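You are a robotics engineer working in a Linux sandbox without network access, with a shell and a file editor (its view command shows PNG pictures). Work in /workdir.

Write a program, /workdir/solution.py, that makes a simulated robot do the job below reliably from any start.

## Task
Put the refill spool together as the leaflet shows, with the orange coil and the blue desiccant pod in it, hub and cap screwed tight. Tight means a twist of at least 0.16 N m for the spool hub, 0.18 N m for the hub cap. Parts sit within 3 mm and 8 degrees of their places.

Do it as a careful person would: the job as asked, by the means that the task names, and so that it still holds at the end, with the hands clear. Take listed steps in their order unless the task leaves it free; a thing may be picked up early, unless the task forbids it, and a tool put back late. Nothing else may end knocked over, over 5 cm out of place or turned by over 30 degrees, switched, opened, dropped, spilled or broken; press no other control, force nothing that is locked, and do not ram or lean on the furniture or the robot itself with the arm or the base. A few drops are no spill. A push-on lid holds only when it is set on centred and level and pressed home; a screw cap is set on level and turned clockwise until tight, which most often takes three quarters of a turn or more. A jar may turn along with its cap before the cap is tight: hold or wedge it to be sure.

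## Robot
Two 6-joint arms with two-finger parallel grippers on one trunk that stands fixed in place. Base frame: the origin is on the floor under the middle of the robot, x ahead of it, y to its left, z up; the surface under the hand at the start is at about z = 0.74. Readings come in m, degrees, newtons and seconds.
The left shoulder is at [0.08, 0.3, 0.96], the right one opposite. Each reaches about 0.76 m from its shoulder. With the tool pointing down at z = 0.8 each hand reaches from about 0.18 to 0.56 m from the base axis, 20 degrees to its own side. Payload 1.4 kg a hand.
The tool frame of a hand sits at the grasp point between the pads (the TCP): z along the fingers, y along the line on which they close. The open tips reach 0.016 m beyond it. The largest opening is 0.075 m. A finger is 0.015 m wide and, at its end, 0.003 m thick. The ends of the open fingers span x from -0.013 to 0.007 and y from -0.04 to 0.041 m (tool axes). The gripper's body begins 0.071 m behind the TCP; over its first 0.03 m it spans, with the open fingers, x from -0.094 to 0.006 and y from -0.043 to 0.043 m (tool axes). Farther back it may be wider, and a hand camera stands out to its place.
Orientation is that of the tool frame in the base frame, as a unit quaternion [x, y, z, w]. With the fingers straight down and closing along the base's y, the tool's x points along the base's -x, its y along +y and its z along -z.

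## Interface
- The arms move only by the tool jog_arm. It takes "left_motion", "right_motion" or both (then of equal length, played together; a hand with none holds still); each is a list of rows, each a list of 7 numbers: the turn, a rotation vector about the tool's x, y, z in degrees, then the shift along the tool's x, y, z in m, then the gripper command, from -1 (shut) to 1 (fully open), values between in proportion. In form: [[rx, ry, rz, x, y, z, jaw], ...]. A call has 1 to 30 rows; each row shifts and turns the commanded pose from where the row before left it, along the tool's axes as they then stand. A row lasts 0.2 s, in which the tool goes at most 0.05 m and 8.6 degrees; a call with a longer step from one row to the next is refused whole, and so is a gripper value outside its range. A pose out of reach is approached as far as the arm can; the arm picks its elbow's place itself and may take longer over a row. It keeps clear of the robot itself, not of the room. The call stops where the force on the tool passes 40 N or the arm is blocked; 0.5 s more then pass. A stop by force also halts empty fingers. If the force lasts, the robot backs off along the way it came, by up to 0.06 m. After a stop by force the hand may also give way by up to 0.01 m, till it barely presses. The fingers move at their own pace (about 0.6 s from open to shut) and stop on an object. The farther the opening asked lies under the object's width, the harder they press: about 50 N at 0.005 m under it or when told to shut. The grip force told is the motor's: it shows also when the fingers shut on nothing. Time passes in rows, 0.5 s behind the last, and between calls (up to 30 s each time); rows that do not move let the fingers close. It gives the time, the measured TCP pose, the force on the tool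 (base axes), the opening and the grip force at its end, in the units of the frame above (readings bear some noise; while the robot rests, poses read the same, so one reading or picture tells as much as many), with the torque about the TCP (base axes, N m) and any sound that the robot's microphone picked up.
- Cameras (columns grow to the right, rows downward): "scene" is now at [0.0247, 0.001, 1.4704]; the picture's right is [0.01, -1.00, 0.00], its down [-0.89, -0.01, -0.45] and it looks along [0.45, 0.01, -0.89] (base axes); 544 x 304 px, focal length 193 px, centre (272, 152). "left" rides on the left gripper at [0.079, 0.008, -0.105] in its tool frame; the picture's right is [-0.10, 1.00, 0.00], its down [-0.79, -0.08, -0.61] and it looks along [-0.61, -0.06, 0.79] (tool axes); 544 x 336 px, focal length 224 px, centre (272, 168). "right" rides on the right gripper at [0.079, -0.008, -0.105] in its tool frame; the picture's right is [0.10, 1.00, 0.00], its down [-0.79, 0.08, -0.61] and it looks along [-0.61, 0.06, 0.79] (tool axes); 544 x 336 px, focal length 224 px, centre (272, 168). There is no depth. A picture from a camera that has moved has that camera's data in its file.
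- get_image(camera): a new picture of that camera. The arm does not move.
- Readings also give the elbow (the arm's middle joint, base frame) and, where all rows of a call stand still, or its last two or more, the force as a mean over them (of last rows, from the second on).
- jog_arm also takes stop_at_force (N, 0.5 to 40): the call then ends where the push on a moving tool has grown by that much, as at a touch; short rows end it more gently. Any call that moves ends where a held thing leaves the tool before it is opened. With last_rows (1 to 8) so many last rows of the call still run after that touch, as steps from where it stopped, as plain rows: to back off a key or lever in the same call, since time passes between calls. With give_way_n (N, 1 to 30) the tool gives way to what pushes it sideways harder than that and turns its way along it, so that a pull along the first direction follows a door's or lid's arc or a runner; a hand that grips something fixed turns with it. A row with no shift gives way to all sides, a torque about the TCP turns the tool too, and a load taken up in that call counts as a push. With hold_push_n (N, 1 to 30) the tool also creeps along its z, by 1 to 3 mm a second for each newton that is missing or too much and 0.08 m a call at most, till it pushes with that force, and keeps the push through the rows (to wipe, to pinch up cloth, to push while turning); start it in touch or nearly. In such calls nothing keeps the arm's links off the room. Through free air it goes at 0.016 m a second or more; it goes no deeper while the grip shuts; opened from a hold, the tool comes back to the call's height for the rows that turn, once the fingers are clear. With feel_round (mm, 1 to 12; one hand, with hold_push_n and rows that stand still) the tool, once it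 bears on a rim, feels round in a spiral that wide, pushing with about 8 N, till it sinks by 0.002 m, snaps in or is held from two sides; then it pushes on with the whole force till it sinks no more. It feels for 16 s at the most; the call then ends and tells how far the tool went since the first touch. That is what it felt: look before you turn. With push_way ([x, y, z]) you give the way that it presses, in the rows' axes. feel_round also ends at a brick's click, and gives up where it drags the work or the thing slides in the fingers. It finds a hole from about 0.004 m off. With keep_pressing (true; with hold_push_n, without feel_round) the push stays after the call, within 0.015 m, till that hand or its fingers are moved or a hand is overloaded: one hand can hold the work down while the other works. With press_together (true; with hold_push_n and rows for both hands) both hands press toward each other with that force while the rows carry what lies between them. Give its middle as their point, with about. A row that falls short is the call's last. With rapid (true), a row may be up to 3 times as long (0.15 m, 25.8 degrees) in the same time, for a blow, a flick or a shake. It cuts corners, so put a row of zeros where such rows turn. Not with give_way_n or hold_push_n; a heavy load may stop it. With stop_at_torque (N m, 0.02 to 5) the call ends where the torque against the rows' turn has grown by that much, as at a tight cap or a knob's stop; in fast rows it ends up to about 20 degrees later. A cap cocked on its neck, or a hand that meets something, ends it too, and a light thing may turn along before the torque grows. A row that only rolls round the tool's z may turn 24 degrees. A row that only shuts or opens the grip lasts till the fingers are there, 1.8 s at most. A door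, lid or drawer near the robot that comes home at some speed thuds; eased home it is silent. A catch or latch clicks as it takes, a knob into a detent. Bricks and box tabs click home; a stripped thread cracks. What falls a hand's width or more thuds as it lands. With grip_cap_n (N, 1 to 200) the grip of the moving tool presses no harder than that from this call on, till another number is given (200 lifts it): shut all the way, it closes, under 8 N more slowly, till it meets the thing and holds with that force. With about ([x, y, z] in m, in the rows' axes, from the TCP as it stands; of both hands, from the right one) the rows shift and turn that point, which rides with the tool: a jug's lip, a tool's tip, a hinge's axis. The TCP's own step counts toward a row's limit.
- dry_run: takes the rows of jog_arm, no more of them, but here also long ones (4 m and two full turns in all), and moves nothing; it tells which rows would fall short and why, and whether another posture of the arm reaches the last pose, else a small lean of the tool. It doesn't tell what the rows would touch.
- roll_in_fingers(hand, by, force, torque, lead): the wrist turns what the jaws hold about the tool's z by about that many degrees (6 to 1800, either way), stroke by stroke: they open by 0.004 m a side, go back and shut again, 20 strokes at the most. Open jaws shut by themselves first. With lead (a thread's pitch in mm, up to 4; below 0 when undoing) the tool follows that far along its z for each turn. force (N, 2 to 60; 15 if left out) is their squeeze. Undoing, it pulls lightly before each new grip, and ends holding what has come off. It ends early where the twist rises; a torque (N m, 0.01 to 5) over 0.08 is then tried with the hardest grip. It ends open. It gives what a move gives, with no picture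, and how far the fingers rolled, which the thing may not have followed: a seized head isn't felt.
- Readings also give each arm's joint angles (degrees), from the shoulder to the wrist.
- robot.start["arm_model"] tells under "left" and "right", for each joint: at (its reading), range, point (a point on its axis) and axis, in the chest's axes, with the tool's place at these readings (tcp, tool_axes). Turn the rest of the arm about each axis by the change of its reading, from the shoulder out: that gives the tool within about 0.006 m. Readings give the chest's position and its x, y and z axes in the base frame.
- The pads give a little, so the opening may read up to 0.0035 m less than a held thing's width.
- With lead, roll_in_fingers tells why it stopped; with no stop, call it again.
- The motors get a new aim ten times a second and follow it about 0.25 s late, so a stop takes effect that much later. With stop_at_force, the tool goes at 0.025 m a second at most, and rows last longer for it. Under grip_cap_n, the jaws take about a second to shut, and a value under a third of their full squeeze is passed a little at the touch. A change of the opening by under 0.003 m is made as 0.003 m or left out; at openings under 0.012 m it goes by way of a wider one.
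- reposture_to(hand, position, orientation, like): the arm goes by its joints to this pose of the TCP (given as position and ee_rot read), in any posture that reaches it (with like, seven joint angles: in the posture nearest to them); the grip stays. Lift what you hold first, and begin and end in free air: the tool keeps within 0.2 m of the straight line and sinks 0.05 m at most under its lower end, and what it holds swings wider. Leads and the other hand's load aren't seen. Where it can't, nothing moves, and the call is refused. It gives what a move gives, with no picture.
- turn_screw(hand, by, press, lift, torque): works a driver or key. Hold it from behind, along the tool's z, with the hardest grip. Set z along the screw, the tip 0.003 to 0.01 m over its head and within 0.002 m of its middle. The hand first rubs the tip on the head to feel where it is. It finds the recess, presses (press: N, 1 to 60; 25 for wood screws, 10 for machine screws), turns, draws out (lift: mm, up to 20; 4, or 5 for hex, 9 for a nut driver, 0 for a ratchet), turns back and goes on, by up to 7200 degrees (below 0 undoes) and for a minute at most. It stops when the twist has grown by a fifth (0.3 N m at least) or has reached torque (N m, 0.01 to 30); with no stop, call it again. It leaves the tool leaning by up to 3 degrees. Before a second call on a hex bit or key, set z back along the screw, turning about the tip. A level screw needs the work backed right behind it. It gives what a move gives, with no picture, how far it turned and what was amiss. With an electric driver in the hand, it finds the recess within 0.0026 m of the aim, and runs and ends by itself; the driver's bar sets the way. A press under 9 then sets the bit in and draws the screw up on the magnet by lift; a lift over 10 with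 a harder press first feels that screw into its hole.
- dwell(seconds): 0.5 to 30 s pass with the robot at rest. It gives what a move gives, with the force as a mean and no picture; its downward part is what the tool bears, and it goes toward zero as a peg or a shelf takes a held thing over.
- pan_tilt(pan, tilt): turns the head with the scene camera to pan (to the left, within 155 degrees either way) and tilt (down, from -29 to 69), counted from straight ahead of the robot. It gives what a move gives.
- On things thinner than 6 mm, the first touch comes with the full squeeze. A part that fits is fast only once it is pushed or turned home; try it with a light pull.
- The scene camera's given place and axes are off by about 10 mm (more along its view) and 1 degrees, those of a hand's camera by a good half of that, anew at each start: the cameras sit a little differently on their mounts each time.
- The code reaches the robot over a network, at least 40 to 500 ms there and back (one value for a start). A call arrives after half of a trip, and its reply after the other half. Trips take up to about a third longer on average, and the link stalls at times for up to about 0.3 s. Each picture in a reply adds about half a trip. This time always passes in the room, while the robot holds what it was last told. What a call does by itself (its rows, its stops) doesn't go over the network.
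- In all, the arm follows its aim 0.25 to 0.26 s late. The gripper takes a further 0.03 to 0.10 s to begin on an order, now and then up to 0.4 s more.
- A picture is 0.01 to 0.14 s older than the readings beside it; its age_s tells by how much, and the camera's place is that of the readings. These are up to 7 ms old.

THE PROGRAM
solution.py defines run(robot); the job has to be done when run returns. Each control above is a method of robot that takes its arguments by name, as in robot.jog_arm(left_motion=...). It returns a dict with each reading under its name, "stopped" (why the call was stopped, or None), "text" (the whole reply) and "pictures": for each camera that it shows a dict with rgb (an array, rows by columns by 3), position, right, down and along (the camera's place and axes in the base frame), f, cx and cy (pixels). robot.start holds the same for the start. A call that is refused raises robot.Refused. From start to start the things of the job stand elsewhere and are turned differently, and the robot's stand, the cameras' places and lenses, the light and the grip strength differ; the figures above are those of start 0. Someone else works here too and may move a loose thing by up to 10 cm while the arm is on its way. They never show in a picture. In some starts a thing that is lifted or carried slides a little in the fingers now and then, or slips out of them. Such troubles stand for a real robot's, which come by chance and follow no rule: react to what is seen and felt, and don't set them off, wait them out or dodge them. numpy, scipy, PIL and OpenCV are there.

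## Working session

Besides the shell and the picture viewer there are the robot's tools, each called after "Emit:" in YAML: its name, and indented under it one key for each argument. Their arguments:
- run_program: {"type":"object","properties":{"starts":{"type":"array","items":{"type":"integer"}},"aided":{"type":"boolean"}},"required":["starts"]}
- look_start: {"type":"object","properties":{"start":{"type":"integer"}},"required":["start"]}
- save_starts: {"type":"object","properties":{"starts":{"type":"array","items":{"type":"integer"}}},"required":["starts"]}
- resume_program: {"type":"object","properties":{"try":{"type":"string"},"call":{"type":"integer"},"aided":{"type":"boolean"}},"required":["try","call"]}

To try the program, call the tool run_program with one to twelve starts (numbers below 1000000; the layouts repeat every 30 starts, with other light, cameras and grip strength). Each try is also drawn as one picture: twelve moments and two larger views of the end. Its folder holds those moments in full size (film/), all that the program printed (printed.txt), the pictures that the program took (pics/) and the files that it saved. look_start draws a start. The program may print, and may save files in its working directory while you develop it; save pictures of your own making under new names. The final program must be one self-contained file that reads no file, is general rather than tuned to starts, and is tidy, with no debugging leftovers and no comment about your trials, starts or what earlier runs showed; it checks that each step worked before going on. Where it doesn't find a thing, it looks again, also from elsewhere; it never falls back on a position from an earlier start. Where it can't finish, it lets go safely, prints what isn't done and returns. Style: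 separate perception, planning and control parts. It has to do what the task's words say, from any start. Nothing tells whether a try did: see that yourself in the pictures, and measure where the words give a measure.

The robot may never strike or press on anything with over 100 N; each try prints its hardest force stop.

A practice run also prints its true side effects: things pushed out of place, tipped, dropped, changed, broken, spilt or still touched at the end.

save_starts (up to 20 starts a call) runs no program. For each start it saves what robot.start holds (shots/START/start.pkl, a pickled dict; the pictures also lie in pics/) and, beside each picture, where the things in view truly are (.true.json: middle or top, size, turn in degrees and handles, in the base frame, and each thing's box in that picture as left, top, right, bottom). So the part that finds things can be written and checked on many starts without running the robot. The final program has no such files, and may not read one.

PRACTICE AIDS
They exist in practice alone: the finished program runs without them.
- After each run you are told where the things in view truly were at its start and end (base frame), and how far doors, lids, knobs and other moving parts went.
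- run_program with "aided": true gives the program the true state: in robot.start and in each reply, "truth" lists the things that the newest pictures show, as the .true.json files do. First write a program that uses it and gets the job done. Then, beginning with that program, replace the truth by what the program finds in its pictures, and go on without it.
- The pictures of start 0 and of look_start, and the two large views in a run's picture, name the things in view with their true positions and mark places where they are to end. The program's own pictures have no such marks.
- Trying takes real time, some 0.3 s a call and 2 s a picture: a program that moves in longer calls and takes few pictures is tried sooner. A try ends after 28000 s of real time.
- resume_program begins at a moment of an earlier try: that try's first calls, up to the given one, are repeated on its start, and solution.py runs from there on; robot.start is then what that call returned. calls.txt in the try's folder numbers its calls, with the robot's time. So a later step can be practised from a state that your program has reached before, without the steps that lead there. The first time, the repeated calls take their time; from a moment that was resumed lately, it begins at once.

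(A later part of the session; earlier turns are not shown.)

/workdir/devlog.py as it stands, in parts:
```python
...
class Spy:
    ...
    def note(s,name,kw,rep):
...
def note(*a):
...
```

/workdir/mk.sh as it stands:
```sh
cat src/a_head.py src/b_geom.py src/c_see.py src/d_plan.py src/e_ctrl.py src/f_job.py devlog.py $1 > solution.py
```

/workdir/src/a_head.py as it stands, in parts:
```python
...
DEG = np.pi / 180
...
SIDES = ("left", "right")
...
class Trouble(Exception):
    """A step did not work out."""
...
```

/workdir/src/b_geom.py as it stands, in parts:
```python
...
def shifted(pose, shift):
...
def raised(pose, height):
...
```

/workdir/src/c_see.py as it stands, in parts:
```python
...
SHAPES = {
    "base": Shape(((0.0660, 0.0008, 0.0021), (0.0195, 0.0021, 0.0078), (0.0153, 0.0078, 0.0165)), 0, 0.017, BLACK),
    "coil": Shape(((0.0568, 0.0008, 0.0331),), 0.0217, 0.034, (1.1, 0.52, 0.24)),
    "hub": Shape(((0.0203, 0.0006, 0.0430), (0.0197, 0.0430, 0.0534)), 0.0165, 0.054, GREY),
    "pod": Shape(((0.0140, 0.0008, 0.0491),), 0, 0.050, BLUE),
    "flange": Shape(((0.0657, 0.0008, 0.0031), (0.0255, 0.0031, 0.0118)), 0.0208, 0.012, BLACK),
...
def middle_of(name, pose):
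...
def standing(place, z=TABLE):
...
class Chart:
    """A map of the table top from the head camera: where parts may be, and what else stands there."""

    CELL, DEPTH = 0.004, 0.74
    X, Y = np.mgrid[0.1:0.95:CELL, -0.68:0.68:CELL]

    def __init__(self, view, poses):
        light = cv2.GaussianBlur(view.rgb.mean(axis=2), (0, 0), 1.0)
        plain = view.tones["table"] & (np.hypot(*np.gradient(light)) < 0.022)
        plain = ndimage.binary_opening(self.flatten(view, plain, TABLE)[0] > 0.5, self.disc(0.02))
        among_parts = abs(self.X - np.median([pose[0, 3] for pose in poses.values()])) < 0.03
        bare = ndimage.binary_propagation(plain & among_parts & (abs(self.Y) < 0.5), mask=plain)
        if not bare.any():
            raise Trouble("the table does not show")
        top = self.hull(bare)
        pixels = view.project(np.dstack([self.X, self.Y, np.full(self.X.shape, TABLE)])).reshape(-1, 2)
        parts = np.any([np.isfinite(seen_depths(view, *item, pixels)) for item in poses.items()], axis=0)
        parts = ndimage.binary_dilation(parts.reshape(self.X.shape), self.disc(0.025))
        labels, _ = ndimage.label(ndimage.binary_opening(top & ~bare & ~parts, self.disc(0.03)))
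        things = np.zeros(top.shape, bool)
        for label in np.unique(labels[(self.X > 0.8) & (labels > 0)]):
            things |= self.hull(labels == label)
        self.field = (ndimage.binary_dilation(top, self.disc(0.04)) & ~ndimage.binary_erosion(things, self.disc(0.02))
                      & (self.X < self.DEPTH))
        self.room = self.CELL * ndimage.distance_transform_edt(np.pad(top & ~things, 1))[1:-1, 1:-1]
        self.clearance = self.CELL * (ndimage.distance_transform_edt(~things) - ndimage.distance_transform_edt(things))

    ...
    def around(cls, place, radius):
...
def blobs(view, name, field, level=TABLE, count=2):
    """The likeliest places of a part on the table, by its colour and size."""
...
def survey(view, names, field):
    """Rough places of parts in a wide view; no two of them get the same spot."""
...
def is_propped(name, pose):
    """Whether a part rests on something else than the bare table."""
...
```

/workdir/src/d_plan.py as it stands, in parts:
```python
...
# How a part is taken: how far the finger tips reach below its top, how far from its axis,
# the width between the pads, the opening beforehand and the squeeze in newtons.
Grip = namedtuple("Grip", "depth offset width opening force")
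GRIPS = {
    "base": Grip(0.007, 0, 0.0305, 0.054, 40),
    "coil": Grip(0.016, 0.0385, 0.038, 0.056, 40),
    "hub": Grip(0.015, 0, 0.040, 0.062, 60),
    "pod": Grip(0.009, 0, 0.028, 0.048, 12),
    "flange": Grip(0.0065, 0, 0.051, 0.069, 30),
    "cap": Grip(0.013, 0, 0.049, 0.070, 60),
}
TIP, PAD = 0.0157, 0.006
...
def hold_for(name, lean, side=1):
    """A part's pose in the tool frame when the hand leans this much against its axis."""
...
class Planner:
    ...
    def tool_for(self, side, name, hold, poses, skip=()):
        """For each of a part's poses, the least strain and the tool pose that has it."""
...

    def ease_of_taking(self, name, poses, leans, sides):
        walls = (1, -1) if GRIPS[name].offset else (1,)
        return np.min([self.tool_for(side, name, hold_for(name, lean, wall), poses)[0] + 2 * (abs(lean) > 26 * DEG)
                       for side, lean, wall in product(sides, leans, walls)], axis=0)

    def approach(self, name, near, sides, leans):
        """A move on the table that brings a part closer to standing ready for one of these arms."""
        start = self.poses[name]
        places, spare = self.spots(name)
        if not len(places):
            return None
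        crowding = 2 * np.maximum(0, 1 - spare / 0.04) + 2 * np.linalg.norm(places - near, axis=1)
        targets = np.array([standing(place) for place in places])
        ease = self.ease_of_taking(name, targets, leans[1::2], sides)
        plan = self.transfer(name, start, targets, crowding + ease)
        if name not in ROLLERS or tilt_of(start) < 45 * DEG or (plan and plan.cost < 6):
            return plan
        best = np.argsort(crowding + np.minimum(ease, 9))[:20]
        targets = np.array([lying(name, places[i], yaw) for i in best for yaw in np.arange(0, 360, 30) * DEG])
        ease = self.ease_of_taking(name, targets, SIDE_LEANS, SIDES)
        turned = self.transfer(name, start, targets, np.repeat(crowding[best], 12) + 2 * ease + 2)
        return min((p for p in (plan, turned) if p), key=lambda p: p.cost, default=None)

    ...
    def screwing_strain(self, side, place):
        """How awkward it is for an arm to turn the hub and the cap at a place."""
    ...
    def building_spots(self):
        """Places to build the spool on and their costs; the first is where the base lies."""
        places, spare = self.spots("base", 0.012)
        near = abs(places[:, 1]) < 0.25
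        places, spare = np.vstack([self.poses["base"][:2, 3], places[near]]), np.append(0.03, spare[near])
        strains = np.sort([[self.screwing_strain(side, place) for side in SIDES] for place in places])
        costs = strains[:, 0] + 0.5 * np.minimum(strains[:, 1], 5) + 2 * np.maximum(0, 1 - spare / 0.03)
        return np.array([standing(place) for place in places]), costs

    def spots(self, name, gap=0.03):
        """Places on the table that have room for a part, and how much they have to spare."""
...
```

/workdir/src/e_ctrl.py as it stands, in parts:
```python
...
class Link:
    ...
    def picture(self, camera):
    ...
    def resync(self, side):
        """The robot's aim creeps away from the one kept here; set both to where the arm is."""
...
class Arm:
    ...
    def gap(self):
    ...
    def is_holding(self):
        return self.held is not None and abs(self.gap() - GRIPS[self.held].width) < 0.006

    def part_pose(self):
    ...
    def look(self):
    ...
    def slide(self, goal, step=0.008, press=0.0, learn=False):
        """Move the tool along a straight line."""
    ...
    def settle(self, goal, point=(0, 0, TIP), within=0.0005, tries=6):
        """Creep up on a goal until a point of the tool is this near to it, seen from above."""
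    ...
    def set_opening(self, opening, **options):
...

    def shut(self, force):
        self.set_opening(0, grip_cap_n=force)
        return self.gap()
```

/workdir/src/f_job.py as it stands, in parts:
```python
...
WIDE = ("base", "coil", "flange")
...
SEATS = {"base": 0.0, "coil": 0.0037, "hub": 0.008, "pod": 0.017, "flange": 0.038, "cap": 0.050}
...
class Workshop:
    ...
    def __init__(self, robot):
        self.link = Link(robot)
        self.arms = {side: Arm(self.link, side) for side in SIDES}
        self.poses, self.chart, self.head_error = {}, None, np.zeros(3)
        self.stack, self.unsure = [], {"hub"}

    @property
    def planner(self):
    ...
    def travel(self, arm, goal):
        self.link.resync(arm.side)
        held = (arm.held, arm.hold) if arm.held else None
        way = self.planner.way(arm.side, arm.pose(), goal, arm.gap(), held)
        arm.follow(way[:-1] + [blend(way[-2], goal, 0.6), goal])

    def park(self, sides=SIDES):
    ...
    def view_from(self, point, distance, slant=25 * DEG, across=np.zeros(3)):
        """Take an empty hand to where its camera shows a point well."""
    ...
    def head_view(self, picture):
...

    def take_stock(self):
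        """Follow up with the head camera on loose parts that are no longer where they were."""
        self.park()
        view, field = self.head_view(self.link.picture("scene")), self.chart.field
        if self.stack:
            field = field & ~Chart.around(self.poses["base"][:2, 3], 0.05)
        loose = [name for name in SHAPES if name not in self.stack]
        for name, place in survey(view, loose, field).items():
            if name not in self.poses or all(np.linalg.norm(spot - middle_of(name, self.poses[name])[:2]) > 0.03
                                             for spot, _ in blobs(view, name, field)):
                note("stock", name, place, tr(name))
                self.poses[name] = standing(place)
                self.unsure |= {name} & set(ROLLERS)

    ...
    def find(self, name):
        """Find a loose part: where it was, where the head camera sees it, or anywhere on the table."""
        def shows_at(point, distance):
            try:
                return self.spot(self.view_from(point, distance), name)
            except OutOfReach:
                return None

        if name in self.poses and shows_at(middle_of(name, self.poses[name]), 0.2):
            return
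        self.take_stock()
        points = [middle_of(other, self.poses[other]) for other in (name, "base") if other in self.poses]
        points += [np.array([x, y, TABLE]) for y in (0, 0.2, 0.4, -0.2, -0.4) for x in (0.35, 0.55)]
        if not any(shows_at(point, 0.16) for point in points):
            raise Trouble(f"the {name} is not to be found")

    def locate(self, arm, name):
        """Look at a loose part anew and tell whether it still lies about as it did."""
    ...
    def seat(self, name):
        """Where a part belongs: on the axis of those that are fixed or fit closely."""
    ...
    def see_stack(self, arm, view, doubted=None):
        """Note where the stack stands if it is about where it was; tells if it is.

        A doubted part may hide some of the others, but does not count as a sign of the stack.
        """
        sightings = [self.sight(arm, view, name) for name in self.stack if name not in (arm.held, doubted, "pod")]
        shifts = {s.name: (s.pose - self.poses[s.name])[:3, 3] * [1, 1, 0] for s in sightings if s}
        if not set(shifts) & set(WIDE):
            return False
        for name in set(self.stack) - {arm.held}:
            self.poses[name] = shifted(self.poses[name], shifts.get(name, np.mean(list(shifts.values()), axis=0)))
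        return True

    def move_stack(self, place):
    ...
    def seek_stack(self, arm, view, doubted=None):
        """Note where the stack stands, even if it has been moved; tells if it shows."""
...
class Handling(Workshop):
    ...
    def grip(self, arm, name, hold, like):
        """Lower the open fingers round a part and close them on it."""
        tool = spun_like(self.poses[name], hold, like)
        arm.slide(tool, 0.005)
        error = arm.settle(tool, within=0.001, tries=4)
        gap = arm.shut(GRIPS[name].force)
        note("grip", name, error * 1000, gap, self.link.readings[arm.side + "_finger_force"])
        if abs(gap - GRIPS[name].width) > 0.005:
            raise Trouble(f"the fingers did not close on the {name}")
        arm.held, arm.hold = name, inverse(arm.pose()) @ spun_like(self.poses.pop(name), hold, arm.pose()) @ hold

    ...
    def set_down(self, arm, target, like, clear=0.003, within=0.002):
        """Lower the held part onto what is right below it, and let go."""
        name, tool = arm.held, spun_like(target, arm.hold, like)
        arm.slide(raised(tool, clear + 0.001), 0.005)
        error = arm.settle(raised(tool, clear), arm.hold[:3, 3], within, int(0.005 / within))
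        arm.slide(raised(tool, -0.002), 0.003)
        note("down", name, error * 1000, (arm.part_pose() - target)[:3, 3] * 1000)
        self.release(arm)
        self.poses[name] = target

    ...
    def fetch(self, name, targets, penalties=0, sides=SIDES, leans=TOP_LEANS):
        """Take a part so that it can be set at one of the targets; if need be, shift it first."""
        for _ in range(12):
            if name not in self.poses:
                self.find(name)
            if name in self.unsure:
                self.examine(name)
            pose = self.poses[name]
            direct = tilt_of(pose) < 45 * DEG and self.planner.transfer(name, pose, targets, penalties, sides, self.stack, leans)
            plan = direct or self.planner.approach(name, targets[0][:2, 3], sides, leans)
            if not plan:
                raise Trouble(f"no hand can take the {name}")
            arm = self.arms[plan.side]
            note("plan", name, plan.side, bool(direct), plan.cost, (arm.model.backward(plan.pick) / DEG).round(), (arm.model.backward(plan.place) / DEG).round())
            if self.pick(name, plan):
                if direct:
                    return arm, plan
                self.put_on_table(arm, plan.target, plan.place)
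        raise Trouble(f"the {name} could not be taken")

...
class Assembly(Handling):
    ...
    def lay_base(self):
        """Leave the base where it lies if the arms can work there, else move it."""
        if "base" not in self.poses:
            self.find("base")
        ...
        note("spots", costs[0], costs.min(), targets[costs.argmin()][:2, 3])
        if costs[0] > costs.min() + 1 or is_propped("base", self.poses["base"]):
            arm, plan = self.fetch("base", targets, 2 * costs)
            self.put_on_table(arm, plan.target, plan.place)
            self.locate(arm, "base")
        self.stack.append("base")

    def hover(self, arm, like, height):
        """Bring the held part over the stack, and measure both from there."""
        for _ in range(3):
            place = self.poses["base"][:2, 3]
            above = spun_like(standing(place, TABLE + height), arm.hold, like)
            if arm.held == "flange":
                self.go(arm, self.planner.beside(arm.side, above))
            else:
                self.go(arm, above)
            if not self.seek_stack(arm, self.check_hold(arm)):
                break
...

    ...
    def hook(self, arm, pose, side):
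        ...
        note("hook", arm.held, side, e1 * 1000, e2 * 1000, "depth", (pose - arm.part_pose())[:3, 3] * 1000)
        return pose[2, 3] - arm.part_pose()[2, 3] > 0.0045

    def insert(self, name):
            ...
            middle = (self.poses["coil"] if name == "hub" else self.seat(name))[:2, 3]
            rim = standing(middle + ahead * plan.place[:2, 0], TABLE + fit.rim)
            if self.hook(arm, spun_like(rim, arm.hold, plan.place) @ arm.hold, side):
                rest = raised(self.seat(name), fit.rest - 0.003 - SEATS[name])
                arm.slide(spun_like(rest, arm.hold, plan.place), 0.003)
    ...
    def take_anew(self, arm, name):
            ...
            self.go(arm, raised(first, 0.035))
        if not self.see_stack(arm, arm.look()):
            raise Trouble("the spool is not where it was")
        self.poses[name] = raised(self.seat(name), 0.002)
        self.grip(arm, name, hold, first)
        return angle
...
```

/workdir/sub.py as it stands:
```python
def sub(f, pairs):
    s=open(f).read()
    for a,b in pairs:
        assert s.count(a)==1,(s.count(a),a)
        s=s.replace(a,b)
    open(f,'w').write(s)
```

```bash
cd /workdir; awk '($1>60 && $1<128)' runs/036_start19/out.txt | cut -c1-170; awk '($1>40 && $1<62)' runs/036_start17/out.txt | cut -c1-170; grep -E "sight hub|marks|stock|plan" runs/036_start28/out.txt | awk '($1>300 && $1<366)' | cut -c1-170
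```

```text
61 140s sight base s1.00 n120 [-1.2  3.1  1.   0.2  0.3] at [308.9 -36.9 749.5] err [-1.  0.  2.] tilt 0
61 140s DUMP base
61 140s DONE base base [310. -37. 748.] y23.0 t0 coil [472. 250. 757.] y30.0 t0 hub [285.  94. 760.] y-14.0 t90 pod [ 344. -150.  765.] y-90.0 t0 flange [ 468. -261.  746
63 146s plan coil left True 0.163 [ -2.  36.  16. -71.   2.   0.] [-50.  37.  12. -69.   0.  -2.]
65 150s sight coil s0.90 n120 [ 0.7  0.7  0.1 -0.1  0. ] at [471.4 251.5 757.1] err [-1.  1.  0.] tilt 0
67 153s sight coil s0.90 n114 [ 0.1  1.4  0.2 -0.2  0.1] at [471.5 252.9 757.4] err [-0.  3.  0.] tilt 0
72 162s grip coil [-0.46 -0.78 -0.32] 0.0378 34.8
74 164s hold coil  s0.93 n101 [ 0.7  0.8 -0.2 -0.4 -0.3] at [470.4 254.3 782. ] err [-1.  4.  1.] tilt 1
76 168s hold coil  s0.87 n96 [-0.4 -0.   0.2  0.1  0.1] at [307.7 -39.7 796.7] err [2. 0. 1.] tilt 1
76 168s sight base s0.76 n56 [ 2.5 -0.6  0.1 -0.1  0.1] at [311.4 -37.5 749.6] err [ 1. -0.  2.] tilt 0
84 181s down coil [-0.62  0.18  1.04] [ 3.24 -3.01  5.43]
88 186s sight base s0.71 n45 [-0.5 -0.8 -0.5 -0.1  0.1] at [310.9 -38.3 749. ] err [ 1. -1.  1.] tilt 0
88 186s sight coil SEAT s0.85 n110 [ 4.  -1.6  4.2  1.6  2.9] at [315.7 -40.4 764.9] err [ 1. -0.  1.] tilt 3
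91 197s sight base s0.96 n80 [-2.4  2.3 -0.8  0.1  0. ] at [308.6 -36.1 748.8] err [-1.  1.  1.] tilt 0
91 197s sight coil SEAT s0.97 n135 [ 3.6 -3.5  4.5  2.1  2.3] at [312.8 -40.2 765.2] err [-2. -0.  1.] tilt 3
93 201s sight base s0.92 n72 [-0.1 -0.2 -0.2 -0.  -0. ] at [308.5 -36.3 749.3] err [-2.  1.  1.] tilt 0
93 201s sight coil SEAT s0.85 n123 [ 3.1 -4.   5.   2.   2.5] at [312.3 -40.8 765.6] err [-3. -1.  2.] tilt 3
95 205s sight base s0.84 n94 [-0.6 -0.7 -1.  -0.  -0. ] at [307.8 -37.  748.6] err [-2. -0.  1.] tilt 0
95 205s sight coil SEAT s0.94 n125 [ 4.  -3.5  4.5  2.2  2. ] at [312.4 -41.1 765.2] err [-3. -1.  1.] tilt 3
95 205s TROUBLE the coil does not sit in its place
99 217s sight base s0.93 n78 [ 0.5  1.  -0.7  0.1  0. ] at [308.4 -36.  748.8] err [-2.  1.  1.] tilt 0
99 217s sight coil SEAT s0.96 n131 [ 3.6 -3.5  4.5  2.3  2.5] at [312.7 -40.1 765.2] err [-2. -0.  1.] tilt 3
101 220s sight base s0.88 n75 [ 0.2  0.   0.1  0.  -0.1] at [308.6 -35.9 749.6] err [-1.  1.  2.] tilt 0
101 220s sight coil SEAT s0.85 n122 [ 3.  -4.   5.5  2.1  2.5] at [312.3 -40.5 766.1] err [-3. -1.  2.] tilt 3
103 225s sight base s0.83 n93 [-0.2 -1.2 -1.3 -0.  -0.1] at [308.4 -37.1 748.2] err [-2. -0.  0.] tilt 0
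103 225s sight coil SEAT s0.95 n126 [ 4.  -3.5  4.4  2.   1.8] at [312.9 -41.2 765.1] err [-2. -1.  1.] tilt 3
105 227s sight coil s0.92 n122 [ 5.3 -3.9  4.   0.4  0.3] at [313.2 -41.  764.7] err [-2. -1.  1.] tilt 3
107 232s plan coil left True 1.7624 [-61.  38.   9. -66.  -0.  -1.] [-61.  37.  12. -68.   0.  -1.]
109 239s sight coil s0.96 n129 [-0.1 -1.2  0.1  1.2  2.3] at [313.7 -42.5 764.7] err [-1. -3.  1.] tilt 3
111 242s sight coil s0.90 n113 [ 1.5  1.1 -0.3  0.1 -0.1] at [315.2 -41.5 764.4] err [ 0. -1.  0.] tilt 3
117 251s grip coil [-0.73  0.78 -1.3 ] 0.0384 34.3
119 254s hold coil  s0.81 n91 [ 0.7 -0.8  0.2  0.5 -0.2] at [316.  -41.7 791.8] err [ 1. -1.  1.] tilt 3
121 256s hold coil  s0.87 n97 [-0.  -0.   0.1 -0.   0. ] at [310.3 -36.2 793.4] err [ 0. -2.  1.] tilt 1
121 256s sight base s0.99 n69 [ 2.7 -3.3  0.3  0.  -0.1] at [311.1 -40.4 749.8] err [ 1. -2.  2.] tilt 0
123 261s down coil [-0.53  0.28 -0.52] [ 1.19 -0.89  1.42]
127 266s sight base s0.98 n51 [ 3.1 -0.  -0.6 -0.   0. ] at [314.2 -40.5 748.9] err [ 1. -1.  1.] tilt 0
127 266s sight coil SEAT s0.84 n109 [-0.2 -0.3  1.  -0.   0.1] at [313.9 -40.7 761.7] err [-0. -1.  1.] tilt 0
127 266s DUMP coil
127 266s DONE coil base [313. -39. 748.] y23.0 t0 coil [314. -40. 761.] y-22.0 t0 hub [285.  94. 760.] y-14.0 t90 pod [ 344. -150.  765.] y-90.0 t0 flange [ 468. -261.  7
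43 98s calibrated [17, 17] [1.6 2.5 6.1]
43 98s calibrated [20, 17] [1.7 2.2 2.7]
43 98s spots inf 1.5897 [0.46 0.04]
43 98s plan base right True 3.4289 [ 21.  61. -29. -55.  -2.  -1.] [ 41.  57. -21. -59.  -1.  -1.]
45 107s sight base s1.00 n140 [-0.  -0.5  2.   0.2 -0.1] at [ 566.8 -109.5  750.5] err [-2.  0.  2.] tilt 0
47 110s sight base none
47 110s sight base s1.00 n56 [84.3 45.8 -0.5  0.  -0.2] at [651.  -63.8 749.9] err [-2.  0.  2.] tilt 0
47 110s plan base right True 4.9571 [ 23.  67. -34. -76.  -3.  -2.] [ 43.  46.  11. -98.  -9. -10.]
49 114s sight base s1.00 n125 [-0.6  3.1  0.6  0.1 -0.1] at [650.4 -60.7 750.5] err [-3.  3.  3.] tilt 0
51 117s sight base s1.00 n133 [-0.2 -0.2  0.7  0.  -0.1] at [650.2 -60.9 751.2] err [-3.  3.  3.] tilt 0
56 126s grip base [-0.05  0.44  0.21] 0.0386 36.6
56 126s TROUBLE the fingers did not close on the base
306 581s sight hub s0.87 n132 [ 2.4 -4.3 -1.7  0.4  0.4] at [522.5  75.5 765.3] err [-3.  1. -2.] tilt 0
308 586s stock hub [0.59 0.68] hub [526.  74. 767.] y-155.0 t0
310 591s sight hub none
312 596s stock hub [0.64 0.67] hub [526.  74. 767.] y-155.0 t0
314 600s sight hub none
317 610s sight hub s0.72 n23 [  -92.9 -1027.3    20.4   -10.7    56.3] at [ 577.7 -350.3  760.5] err [  52. -424.   -7.] tilt 0
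320 622s sight hub s0.85 n45 [ -112.4 -1014.     20.7   -11.1    56.2] at [ 558.1 -336.8  760.7] err [  32. -411.   -6.] tilt 0
324 638s sight hub none
324 638s marks [None, None]
326 641s sight hub none
326 641s marks [None, None]
328 645s sight hub none
328 645s marks [None, None]
333 661s sight hub none
335 667s stock hub [0.61 0.68] hub [526.  74. 767.] y-155.0 t0
337 672s sight hub none
340 682s sight hub none
343 693s sight hub s0.88 n140 [ -83.3 -601.3   -2.2    0.1    1.5] at [525.3  74.6 764.8] err [-1.  1. -2.] tilt 0
345 699s stock hub [0.7  0.68] hub [526.  74. 767.] y-155.0 t0
347 704s sight hub none
349 709s stock hub [0.64 0.68] hub [526.  74. 767.] y-155.0 t0
351 714s sight hub none
354 724s sight hub s0.72 n21 [-167.8 -623.8   20.4  -15.7   55.1] at [502.2  59.6 760.4] err [-24. -14.  -7.] tilt 0
357 736s sight hub s0.85 n41 [ -115.6 -1023.     20.1   -17.9    54.4] at [ 554.  -338.6  760.1] err [  28. -413.   -7.] tilt 0
361 751s sight hub none
361 751s marks [None, None]
363 754s sight hub none
363 754s marks [None, None]
365 758s sight hub none
365 758s marks [None, None]
```

```bash
cd /workdir; grep -h " grip " runs/03[56]*/out.txt | awk '{n=$4; g=$(NF-1); if(g>0.001) print n, g}' | sort | awk '{a[$1]=a[$1]" "$2} END{for(k in a){n=split(a[k],v," "); print k, n, v[1], v[2], v[int(n/2)], v[n-1], v[n]}}'
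python3 - <<'E'
from sub import sub
sub('src/d_plan.py',[('''# the width between the pads, the opening beforehand and the squeeze in newtons.
Grip = namedtuple("Grip", "depth offset width opening force")
GRIPS = {
    "base": Grip(0.007, 0, 0.0305, 0.054, 40),
    "coil": Grip(0.016, 0.0385, 0.038, 0.056, 40),
    "hub": Grip(0.015, 0, 0.040, 0.062, 60),
    "pod": Grip(0.009, 0, 0.028, 0.048, 12),
    "flange": Grip(0.0065, 0, 0.051, 0.069, 30),
    "cap": Grip(0.013, 0, 0.049, 0.070, 60),
}''','''# the least and most width between the pads, the opening beforehand and the squeeze in newtons.
Grip = namedtuple("Grip", "depth offset least most opening force")
GRIPS = {
    "base": Grip(0.007, 0, 0.025, 0.042, 0.054, 40),
    "coil": Grip(0.016, 0.0385, 0.032, 0.044, 0.056, 40),
    "hub": Grip(0.015, 0, 0.034, 0.046, 0.062, 60),
    "pod": Grip(0.009, 0, 0.022, 0.034, 0.048, 12),
    "flange": Grip(0.0065, 0, 0.045, 0.057, 0.069, 30),
    "cap": Grip(0.013, 0, 0.043, 0.055, 0.070, 60),
}'''),
('''    def approach(self, name, near, sides, leans):
        """A move on the table that brings a part closer to standing ready for one of these arms."""
        start = self.poses[name]
        places, spare = self.spots(name)
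        if not len(places):
            return None
        crowding = 2 * np.maximum(0, 1 - spare / 0.04) + 2 * np.linalg.norm(places - near, axis=1)
''','''    def approach(self, name, goal, sides, skip, leans):
        """A move on the table that brings a part closer to standing ready for an arm that gets to its goal."""
        start = self.poses[name]
        sides = [side for side in sides if np.isfinite(self.ease_of_taking(name, goal[None], leans, [side], skip)[0])]
        places, spare = self.spots(name)
        if not sides or not len(places):
            return None
        crowding = 2 * np.maximum(0, 1 - spare / 0.04) + 2 * np.linalg.norm(places - goal[:2, 3], axis=1)
'''),
('''    def ease_of_taking(self, name, poses, leans, sides):
        walls = (1, -1) if GRIPS[name].offset else (1,)
        return np.min([self.tool_for(side, name, hold_for(name, lean, wall), poses)[0] + 2 * (abs(lean) > 26 * DEG)
''','''    def ease_of_taking(self, name, poses, leans, sides, skip=()):
        walls = (1, -1) if GRIPS[name].offset else (1,)
        return np.min([self.tool_for(side, name, hold_for(name, lean, wall), poses, skip)[0] + 2 * (abs(lean) > 26 * DEG)
'''),
('''        """Places to build the spool on and their costs; the first is where the base lies."""
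        places, spare = self.spots("base", 0.012)
        near = abs(places[:, 1]) < 0.25
        places, spare = np.vstack([self.poses["base"][:2, 3], places[near]]), np.append(0.03, spare[near])
        strains = np.sort([[self.screwing_strain(side, place) for side in SIDES] for place in places])
        costs = strains[:, 0] + 0.5 * np.minimum(strains[:, 1], 5) + 2 * np.maximum(0, 1 - spare / 0.03)
        return np.array([standing(place) for place in places]), costs
''','''        """Places to build the spool on and their costs; the first is where the base lies."""
        places, spare = self.spots("base", 0.008)
        places, spare = np.vstack([self.poses["base"][:2, 3], places]), np.append(0.03, spare)
        strains = np.sort([[self.screwing_strain(side, place) for side in SIDES] for place in places])
        costs = strains[:, 0] + 0.5 * np.minimum(strains[:, 1], 5) + 2 * np.maximum(0, 1 - spare / 0.03)
        return np.array([standing(place) for place in places]), costs + 4 * np.maximum(0, abs(places[:, 1]) - 0.15)
''')])
sub('src/e_ctrl.py',[('''        return self.held is not None and abs(self.gap() - GRIPS[self.held].width) < 0.006
''','''        return self.held is not None and self.spans(self.held)

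    def spans(self, name):
        return GRIPS[name].least < self.gap() < GRIPS[name].most
'''),
('''    def shut(self, force):
        self.set_opening(0, grip_cap_n=force)
        return self.gap()
''','''    def shut(self, force):
        self.set_opening(0, grip_cap_n=force)
''')])
sub('src/f_job.py',[('''        gap = arm.shut(GRIPS[name].force)
        note("grip", name, error * 1000, gap, self.link.readings[arm.side + "_finger_force"])
        if abs(gap - GRIPS[name].width) > 0.005:
''','''        arm.shut(GRIPS[name].force)
        note("grip", name, error * 1000, arm.gap(), self.link.readings[arm.side + "_finger_force"])
        if not arm.spans(name):
'''),
('''        self.stack, self.unsure = [], {"hub"}
''','''        self.stack, self.unsure = [], {"hub"}
        self.rise = 0.0  # how much higher than it is the stack last seemed to a hand
'''),
('''    def take_stock(self):
        """Follow up with the head camera on loose parts that are no longer where they were."""
        self.park()
        view, field = self.head_view(self.link.picture("scene")), self.chart.field
        if self.stack:
            field = field & ~Chart.around(self.poses["base"][:2, 3], 0.05)
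        loose = [name for name in SHAPES if name not in self.stack]
        for name, place in survey(view, loose, field).items():
            if name not in self.poses or all(np.linalg.norm(spot - middle_of(name, self.poses[name])[:2]) > 0.03
                                             for spot, _ in blobs(view, name, field)):
''','''    def take_stock(self, lost=None):
        """Follow up with the head camera on loose parts that have been moved a little, or on a lost one."""
        self.park()
        view, field = self.head_view(self.link.picture("scene")), self.chart.field
        if self.stack:
            field = field & ~Chart.around(self.poses["base"][:2, 3], 0.05)
        loose = [name for name in SHAPES if name not in self.stack]
        for name, place in survey(view, loose, field).items():
            was = middle_of(name, self.poses[name])[:2] if name in self.poses else None
            if was is None or ((name == lost or np.linalg.norm(place - was) < 0.14)
                               and all(np.linalg.norm(spot - was) > 0.03 for spot, _ in blobs(view, name, field))):
'''),
('''        def shows_at(point, distance):
            try:
                return self.spot(self.view_from(point, distance), name)
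            except OutOfReach:
                return None

        if name in self.poses and shows_at(middle_of(name, self.poses[name]), 0.2):
            return
        self.take_stock()
''','''        def shows_at(point, distance):
            """A part that shows far from the point looked at counts only if it shows from near, too."""
            with suppress(OutOfReach):
                for _ in range(2):
                    if not self.spot(self.view_from(point, distance), name):
                        break
                    point, aimed = middle_of(name, self.poses[name]), point
                    if np.linalg.norm(point - aimed) < 0.12:
                        return True
            return False

        if name in self.poses and shows_at(middle_of(name, self.poses[name]), 0.2):
            return
        self.take_stock(name)
'''),
('''        shifts = {s.name: (s.pose - self.poses[s.name])[:3, 3] * [1, 1, 0] for s in sightings if s}
        if not set(shifts) & set(WIDE):
            return False
        for name in set(self.stack) - {arm.held}:
            self.poses[name] = shifted(self.poses[name], shifts.get(name, np.mean(list(shifts.values()), axis=0)))
        return True
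''','''        shifts = {s.name: (s.pose - self.poses[s.name])[:3, 3] for s in sightings if s}
        if not set(shifts) & set(WIDE):
            return False
        self.rise = next((shifts[name][2] - 0.001 for name in ("flange", "coil") if name in shifts), 0.0)
        for name in set(self.stack) - {arm.held}:
            shift = shifts.get(name, np.mean(list(shifts.values()), axis=0))
            self.poses[name] = shifted(self.poses[name], shift * [1, 1, 0])
        return True
'''),
('''        arm.slide(raised(tool, clear + 0.001), 0.005)
        error = arm.settle(raised(tool, clear), arm.hold[:3, 3], within, int(0.005 / within))
        arm.slide(raised(tool, -0.002), 0.003)
        note("down", name, error * 1000, (arm.part_pose() - target)[:3, 3] * 1000)
''','''        for _ in range(3):
            arm.slide(raised(tool, clear + 0.001), 0.005)
            error = arm.settle(raised(tool, clear), arm.hold[:3, 3], within, int(0.005 / within))
            arm.slide(raised(tool, -0.002), 0.003)
            note("down", name, error * 1000, (arm.part_pose() - target)[:3, 3] * 1000)
            if np.linalg.norm((arm.part_pose() - target)[:2, 3]) < 4 * within:
                break
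'''),
('''self.planner.approach(name, targets[0][:2, 3], sides, leans)''','''self.planner.approach(name, targets[np.argmin(penalties)], sides, self.stack, leans)'''),
('''        if costs[0] > costs.min() + 1 or is_propped("base", self.poses["base"]):
            arm, plan = self.fetch("base", targets, 2 * costs)
''','''        if np.isinf(costs.min()):
            raise Trouble("there is no room to put the spool together")
        if costs[0] > costs.min() + 1 or is_propped("base", self.poses["base"]):
            arm, plan = self.fetch("base", targets[np.isfinite(costs)], 2 * costs[np.isfinite(costs)])
'''),
('''TABLE + fit.rim)''','''TABLE + fit.rim + self.rise)'''),
('''fit.rest - 0.003 - SEATS[name])''','''fit.rest - 0.003 - SEATS[name] + self.rise)'''),
('''arm.part_pose()[2, 3] > 0.0045''','''arm.part_pose()[2, 3] > 0.004'''),
('''            self.link.resync(arm.side)
        self.poses[name] = raised(self.seat(name), 0.002)
''','''            self.link.resync(arm.side)
            self.move_stack(self.poses[name][:2, 3])
        self.poses[name] = raised(self.seat(name), 0.002 + self.rise)
'''),
('''        if not self.see_stack(arm, arm.look()):
            raise Trouble("the spool is not where it was")
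        self.poses[name] = raised(self.seat(name), 0.002)
''','''        place = self.poses["base"][:2, 3]
        if not self.seek_stack(arm, arm.look()) or np.linalg.norm(self.poses["base"][:2, 3] - place) > 0.012:
            raise Trouble("the spool is not where it was")
        self.poses[name] = raised(self.seat(name), 0.002 + self.rise)
''')])
sub('src/c_see.py',[('''                      & (self.X < self.DEPTH))''','''                      & (self.X < self.DEPTH) & (abs(self.Y) < self.WIDTH / 2))'''),
('''    CELL, DEPTH = 0.004, 0.74''','''    CELL, DEPTH, WIDTH = 0.004, 0.74, 1.24''')])
E
grep -n "\.width" src/*.py; sh mk.sh full.py
```

```text
flange 18 0.0508 0.0508 0.051 0.0511 0.0512
cap 83 0.0483 0.0487 0.049 0.0492 0.0492
base 12 0.0294 0.0295 0.0296 0.03 0.0386
pod 17 0.0274 0.0275 0.0277 0.0282 0.0283
hub 150 0.0374 0.0374 0.0393 0.0398 0.0398
coil 21 0.0377 0.0377 0.0381 0.0389 0.0392
```

```bash
cd /workdir && ls && wc -l src/* devlog.py full.py solution.py && cat mk.sh full.py
```

```text
aims.py
aims2.py
aims3.py
aims4.py
d2.py
dev.py
devlog.py
exp1.py
exp10.py
exp11.py
exp12.py
exp13.py
exp14.py
exp15.py
exp2.py
exp3.py
exp4.py
exp5.py
exp6.py
exp7.py
exp8.py
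exp9.py
full.py
kin.py
kin0.py
lg.py
lib0.py
mk.sh
mont.py
off.py
oor.py
pics
plot.py
runs
shots
solution.py
src
src_035
start0
sub.py
summ.py
t1.py
t10.py
t11.py
t12.py
t13.py
t14.py
t15.py
t16.py
t17.py
t18.py
t19.py
t2.py
t20.py
t3.py
t4.py
t5.py
t6.py
t7.py
t8.py
t9.py
tmp
twists.py
vis0.py
    30 src/a_head.py
   194 src/b_geom.py
   567 src/c_see.py
   284 src/d_plan.py
   195 src/e_ctrl.py
   634 src/f_job.py
    62 devlog.py
     5 full.py
  1971 solution.py
  3942 total
cat src/a_head.py src/b_geom.py src/c_see.py src/d_plan.py src/e_ctrl.py src/f_job.py devlog.py $1 > solution.py
run0=run
def run(robot):
    try: run0(Spy(robot))
    except Exception: note(traceback.format_exc());print(traceback.format_exc())
    finally: save()
```

```bash
cd /workdir && cat src/a_head* src/b_geom*
```

```text
"""Assemble the refill spool: base, coil, hub (screwed), pod, top flange, cap (screwed).

The file has five parts: geometry, perception, planning, control and the job itself.
Lengths are in metres, angles in radians, poses are 4 x 4 matrices in the base frame.
"""
from collections import namedtuple
from contextlib import suppress
from functools import cached_property
from itertools import product

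import cv2
import numpy as np
from scipy import ndimage
from scipy.spatial.transform import Rotation

DEG = np.pi / 180
UP = np.array([0.0, 0.0, 1.0])
TABLE = 0.74
SIDES = ("left", "right")
SIGN = {"left": 1, "right": -1}


class Trouble(Exception):
    """A step did not work out."""


class OutOfReach(Trouble):
    """No arm gets to a place."""


# ======================================================================================
# Geometry
# ======================================================================================

def unit(v):
    return v / np.linalg.norm(v, axis=-1, keepdims=True)


def wrap(angle):
    return (angle + np.pi) % (2 * np.pi) - np.pi


def turn(rotvec):
    return Rotation.from_rotvec(rotvec).as_matrix()


def turn_of(matrix):
    return Rotation.from_matrix(matrix).as_rotvec()


def about(axis, angle):
    """Rotation matrices about axis 0, 1 or 2 for an angle or an array of angles."""
    angle = np.asarray(angle, float)
    i, j = (axis + 1) % 3, (axis + 2) % 3
    matrix = np.zeros(angle.shape + (3, 3))
    matrix[..., axis, axis] = 1
    matrix[..., i, i] = matrix[..., j, j] = np.cos(angle)
    matrix[..., j, i] = np.sin(angle)
    matrix[..., i, j] = -np.sin(angle)
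    return matrix


def frame(rotation=np.eye(3), position=(0, 0, 0)):
    rotation, position = np.asarray(rotation, float), np.asarray(position, float)
    pose = np.zeros(np.broadcast_shapes(rotation.shape[:-2], position.shape[:-1]) + (4, 4))
    pose[..., :3, :3], pose[..., :3, 3], pose[..., 3, 3] = rotation, position, 1
    return pose


def small_frame(six):
    """The pose with shift six[:3] and rotation vector six[3:]."""
    return frame(turn(six[3:6]), six[:3])


def inverse(pose):
    return np.linalg.inv(pose)


def carry(pose, points):
    """Points given in a pose's own frame, seen from outside."""
    return points @ np.swapaxes(pose[..., :3, :3], -1, -2) + pose[..., None, :3, 3]


def shifted(pose, shift):
    return frame(pose[..., :3, :3], pose[..., :3, 3] + shift)


def raised(pose, height):
    return shifted(pose, height * UP)


def blend(a, b, share):
    rotation = a[:3, :3] @ turn(share * turn_of(a[:3, :3].T @ b[:3, :3]))
    return frame(rotation, a[:3, 3] + share * (b[:3, 3] - a[:3, 3]))


def apart(a, b):
    """Distance and angle between two poses."""
    return np.linalg.norm(a[:3, 3] - b[:3, 3]), np.linalg.norm(turn_of(a[:3, :3].T @ b[:3, :3]))


def swing(start, end):
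    """The least rotation that takes one unit vector to another."""
    normal = np.cross(start, end)
    sine = np.linalg.norm(normal)
    if sine < 1e-9:
        return np.eye(3) if start @ end > 0 else about(0, np.pi)
    return turn(normal / sine * np.arctan2(sine, start @ end))


def tool_axes(yaw, lean):
    """Fingers down, facing along yaw and leaning forward (away from the camera) by lean."""
    return about(2, yaw) @ about(1, np.pi - np.asarray(lean, float))


def body_room(tools):
    """How far the hand keeps from the robot's own crossbar and shoulders, at tool poses."""
    camera = np.mgrid[0.057:0.101:2j, -0.028:0.028:2j, -0.127:-0.085:2j].reshape(3, -1).T
    gripper = np.mgrid[-0.094:0.006:2j, -0.05:0.05:2j, -0.2:-0.071:3j].reshape(3, -1).T
    x, y, z = np.moveaxis(carry(tools, np.vstack([camera, gripper, (0, -0.04, 0.016), (0, 0.04, 0.016)])), -1, 0)
    crossbar = np.linalg.norm(np.maximum([x - 0.16, abs(y) - 0.46, z - 0.87], 0), axis=0) - 0.025
    shoulders = np.linalg.norm([x - 0.07, abs(y) - 0.3, np.maximum(z - 1, 0)], axis=0) - 0.075
    return np.minimum(crossbar, shoulders).min(axis=-1)


class Kinematics:
    """Closed-form kinematics of one arm, with angles counted from its square posture."""

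    SQUARE = np.array([0, 0, 90, 90, 90, 0]) * DEG

    def __init__(self, model, chest):
        joints = [i for i, axis in enumerate(model["axis"]) if np.linalg.norm(axis) > 0.5]
        pose, points = frame(position=chest), []
        for i, square in zip(joints, self.SQUARE):
            point = np.array(model["point"][i])
            points.append(carry(pose, point[None])[0])
            rotation = turn(unit(np.array(model["axis"][i])) * (square - model["at"][i] * DEG))
            pose = pose @ frame(rotation, point - rotation @ point)
        tcp = carry(pose, np.array([model["tcp"]]))[0]
        self.root = np.append(points[0][:2], points[1][2])
        wrist = np.array([points[5][0], points[5][1], points[4][2]])
        self.links = np.diff([self.root, points[1], points[2], points[3], wrist], axis=0) * [1, 0, 1]
        self.hand = tool_axes(0, 0).T @ (tcp - wrist) * [1, 0, 1]
        self.limits = np.array([model["range"][i] for i in joints]) * DEG - self.SQUARE[:, None]
        self.straight = np.arctan2(self.links[2, 2], self.links[2, 0]) - np.pi / 2
        self.limits[2, 0] = max(self.limits[2, 0], self.straight + 8 * DEG)

    def _chain(self, q):
        """Points on the six axes, the axes' directions and the tool pose."""
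        q = np.asarray(q, float)
        plane = about(2, q[..., 0])
        pitches = np.cumsum(q[..., 1:4], axis=-1)
        turns = [plane] + [plane @ about(1, pitches[..., i]) for i in range(3)]
        points = [self.root + 0 * q[..., :3]]
        for rotation, link in zip(turns, self.links):
            points.append(points[-1] + rotation @ link)
        wrist = turns[3] @ about(0, q[..., 4])
        rotation = wrist @ about(2, q[..., 5]) @ tool_axes(0, 0)
        axes = [plane[..., 2]] + [plane[..., 1]] * 3 + [wrist[..., 0], wrist[..., 2]]
        return points + points[-1:], axes, frame(rotation, points[-1] + rotation @ self.hand)

    def forward(self, q):
        return self._chain(q)[2]

    def joint_torques(self, q, point, force, torque=np.zeros(3)):
        """What each joint has to give for a force at a point, and a torque."""
        points, axes, _ = self._chain(q)
        return np.array([a @ (np.cross(point - p, force) + torque) for p, a in zip(points, axes)])

    def backward(self, pose):
        """Joint angles for poses (elbow up); the elbow is straight where they are too far."""
        rotation = pose[..., :3, :3]
        wrist = pose[..., :3, 3] - rotation @ self.hand - self.root
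        heading = np.arctan2(wrist[..., 1], wrist[..., 0])
        local = about(2, -heading) @ rotation @ tool_axes(0, 0).T
        pitch = np.arctan2(local[..., 0, 2], local[..., 2, 2])
        tilt = -np.arcsin(np.clip(local[..., 1, 2], -1, 1))
        roll = np.arctan2(local[..., 1, 0], local[..., 1, 1])
        drop = about(1, pitch) @ self.links[3]
        out = np.hypot(wrist[..., 0], wrist[..., 1]) - self.links[0, 0] - drop[..., 0]
        up = wrist[..., 2] - drop[..., 2]
        upper, fore = np.linalg.norm(self.links[1:3], axis=1)
        bend = np.arccos(np.clip((out ** 2 + up ** 2 - upper ** 2 - fore ** 2) / (2 * upper * fore), -1, 1))
        shoulder = np.arctan2(out, up) - np.arctan2(fore * np.sin(bend), upper + fore * np.cos(bend))
        elbow = bend + self.straight
        return np.stack([heading, shoulder, elbow, pitch - shoulder - elbow, tilt, roll], axis=-1)

    def margin(self, q):
        """How far joint angles stay from their limits and from the stretched elbow."""
        to_limits = np.minimum(q - self.limits[:, 0], self.limits[:, 1] - q).min(axis=-1)
        return np.minimum(to_limits, 0.5 * (q[..., 2] - self.straight - 12 * DEG))


class ArmModel:
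    """Kinematics plus the errors of the readings: joint zeros, a misplaced root and hand."""

    SPREAD = np.concatenate([np.array([0.7, 1.2, 1.2, 3, 3, 3]) * DEG,
                             [0.012, 0.008, 0.008, 0.5 * DEG, 1.0 * DEG, 0.5 * DEG],
                             [0.001, 0.001, 0.003, 0.4 * DEG, 0.4 * DEG, 0.4 * DEG]])

    def __init__(self, kinematics, errors=np.zeros(18)):
        self.kinematics, self.errors = kinematics, errors
        root = frame(position=kinematics.root)
        self._root = root @ small_frame(errors[6:12]) @ inverse(root)
        self._hand = small_frame(errors[12:18])

    def forward(self, q):
        return self._root @ self.kinematics.forward(q + self.errors[:6]) @ self._hand

    def backward(self, pose):
        return self.kinematics.backward(inverse(self._root) @ pose @ inverse(self._hand)) - self.errors[:6]

    def margin(self, pose):
        """Room in the joints, or to the body at 0.4 degrees a millimetre; below zero a pose is out of reach."""
        q = self.backward(pose)
        return np.min([self.kinematics.margin(q), self.kinematics.margin(q + self.errors[:6]),
                       400 * DEG * body_room(self.kinematics.forward(q))], axis=0)

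    def heading(self, point):
        """The direction in which the arm points to get to a place."""
        way = np.asarray(point)[..., :2] - self.kinematics.root[:2]
        return np.arctan2(way[..., 1], way[..., 0])
```

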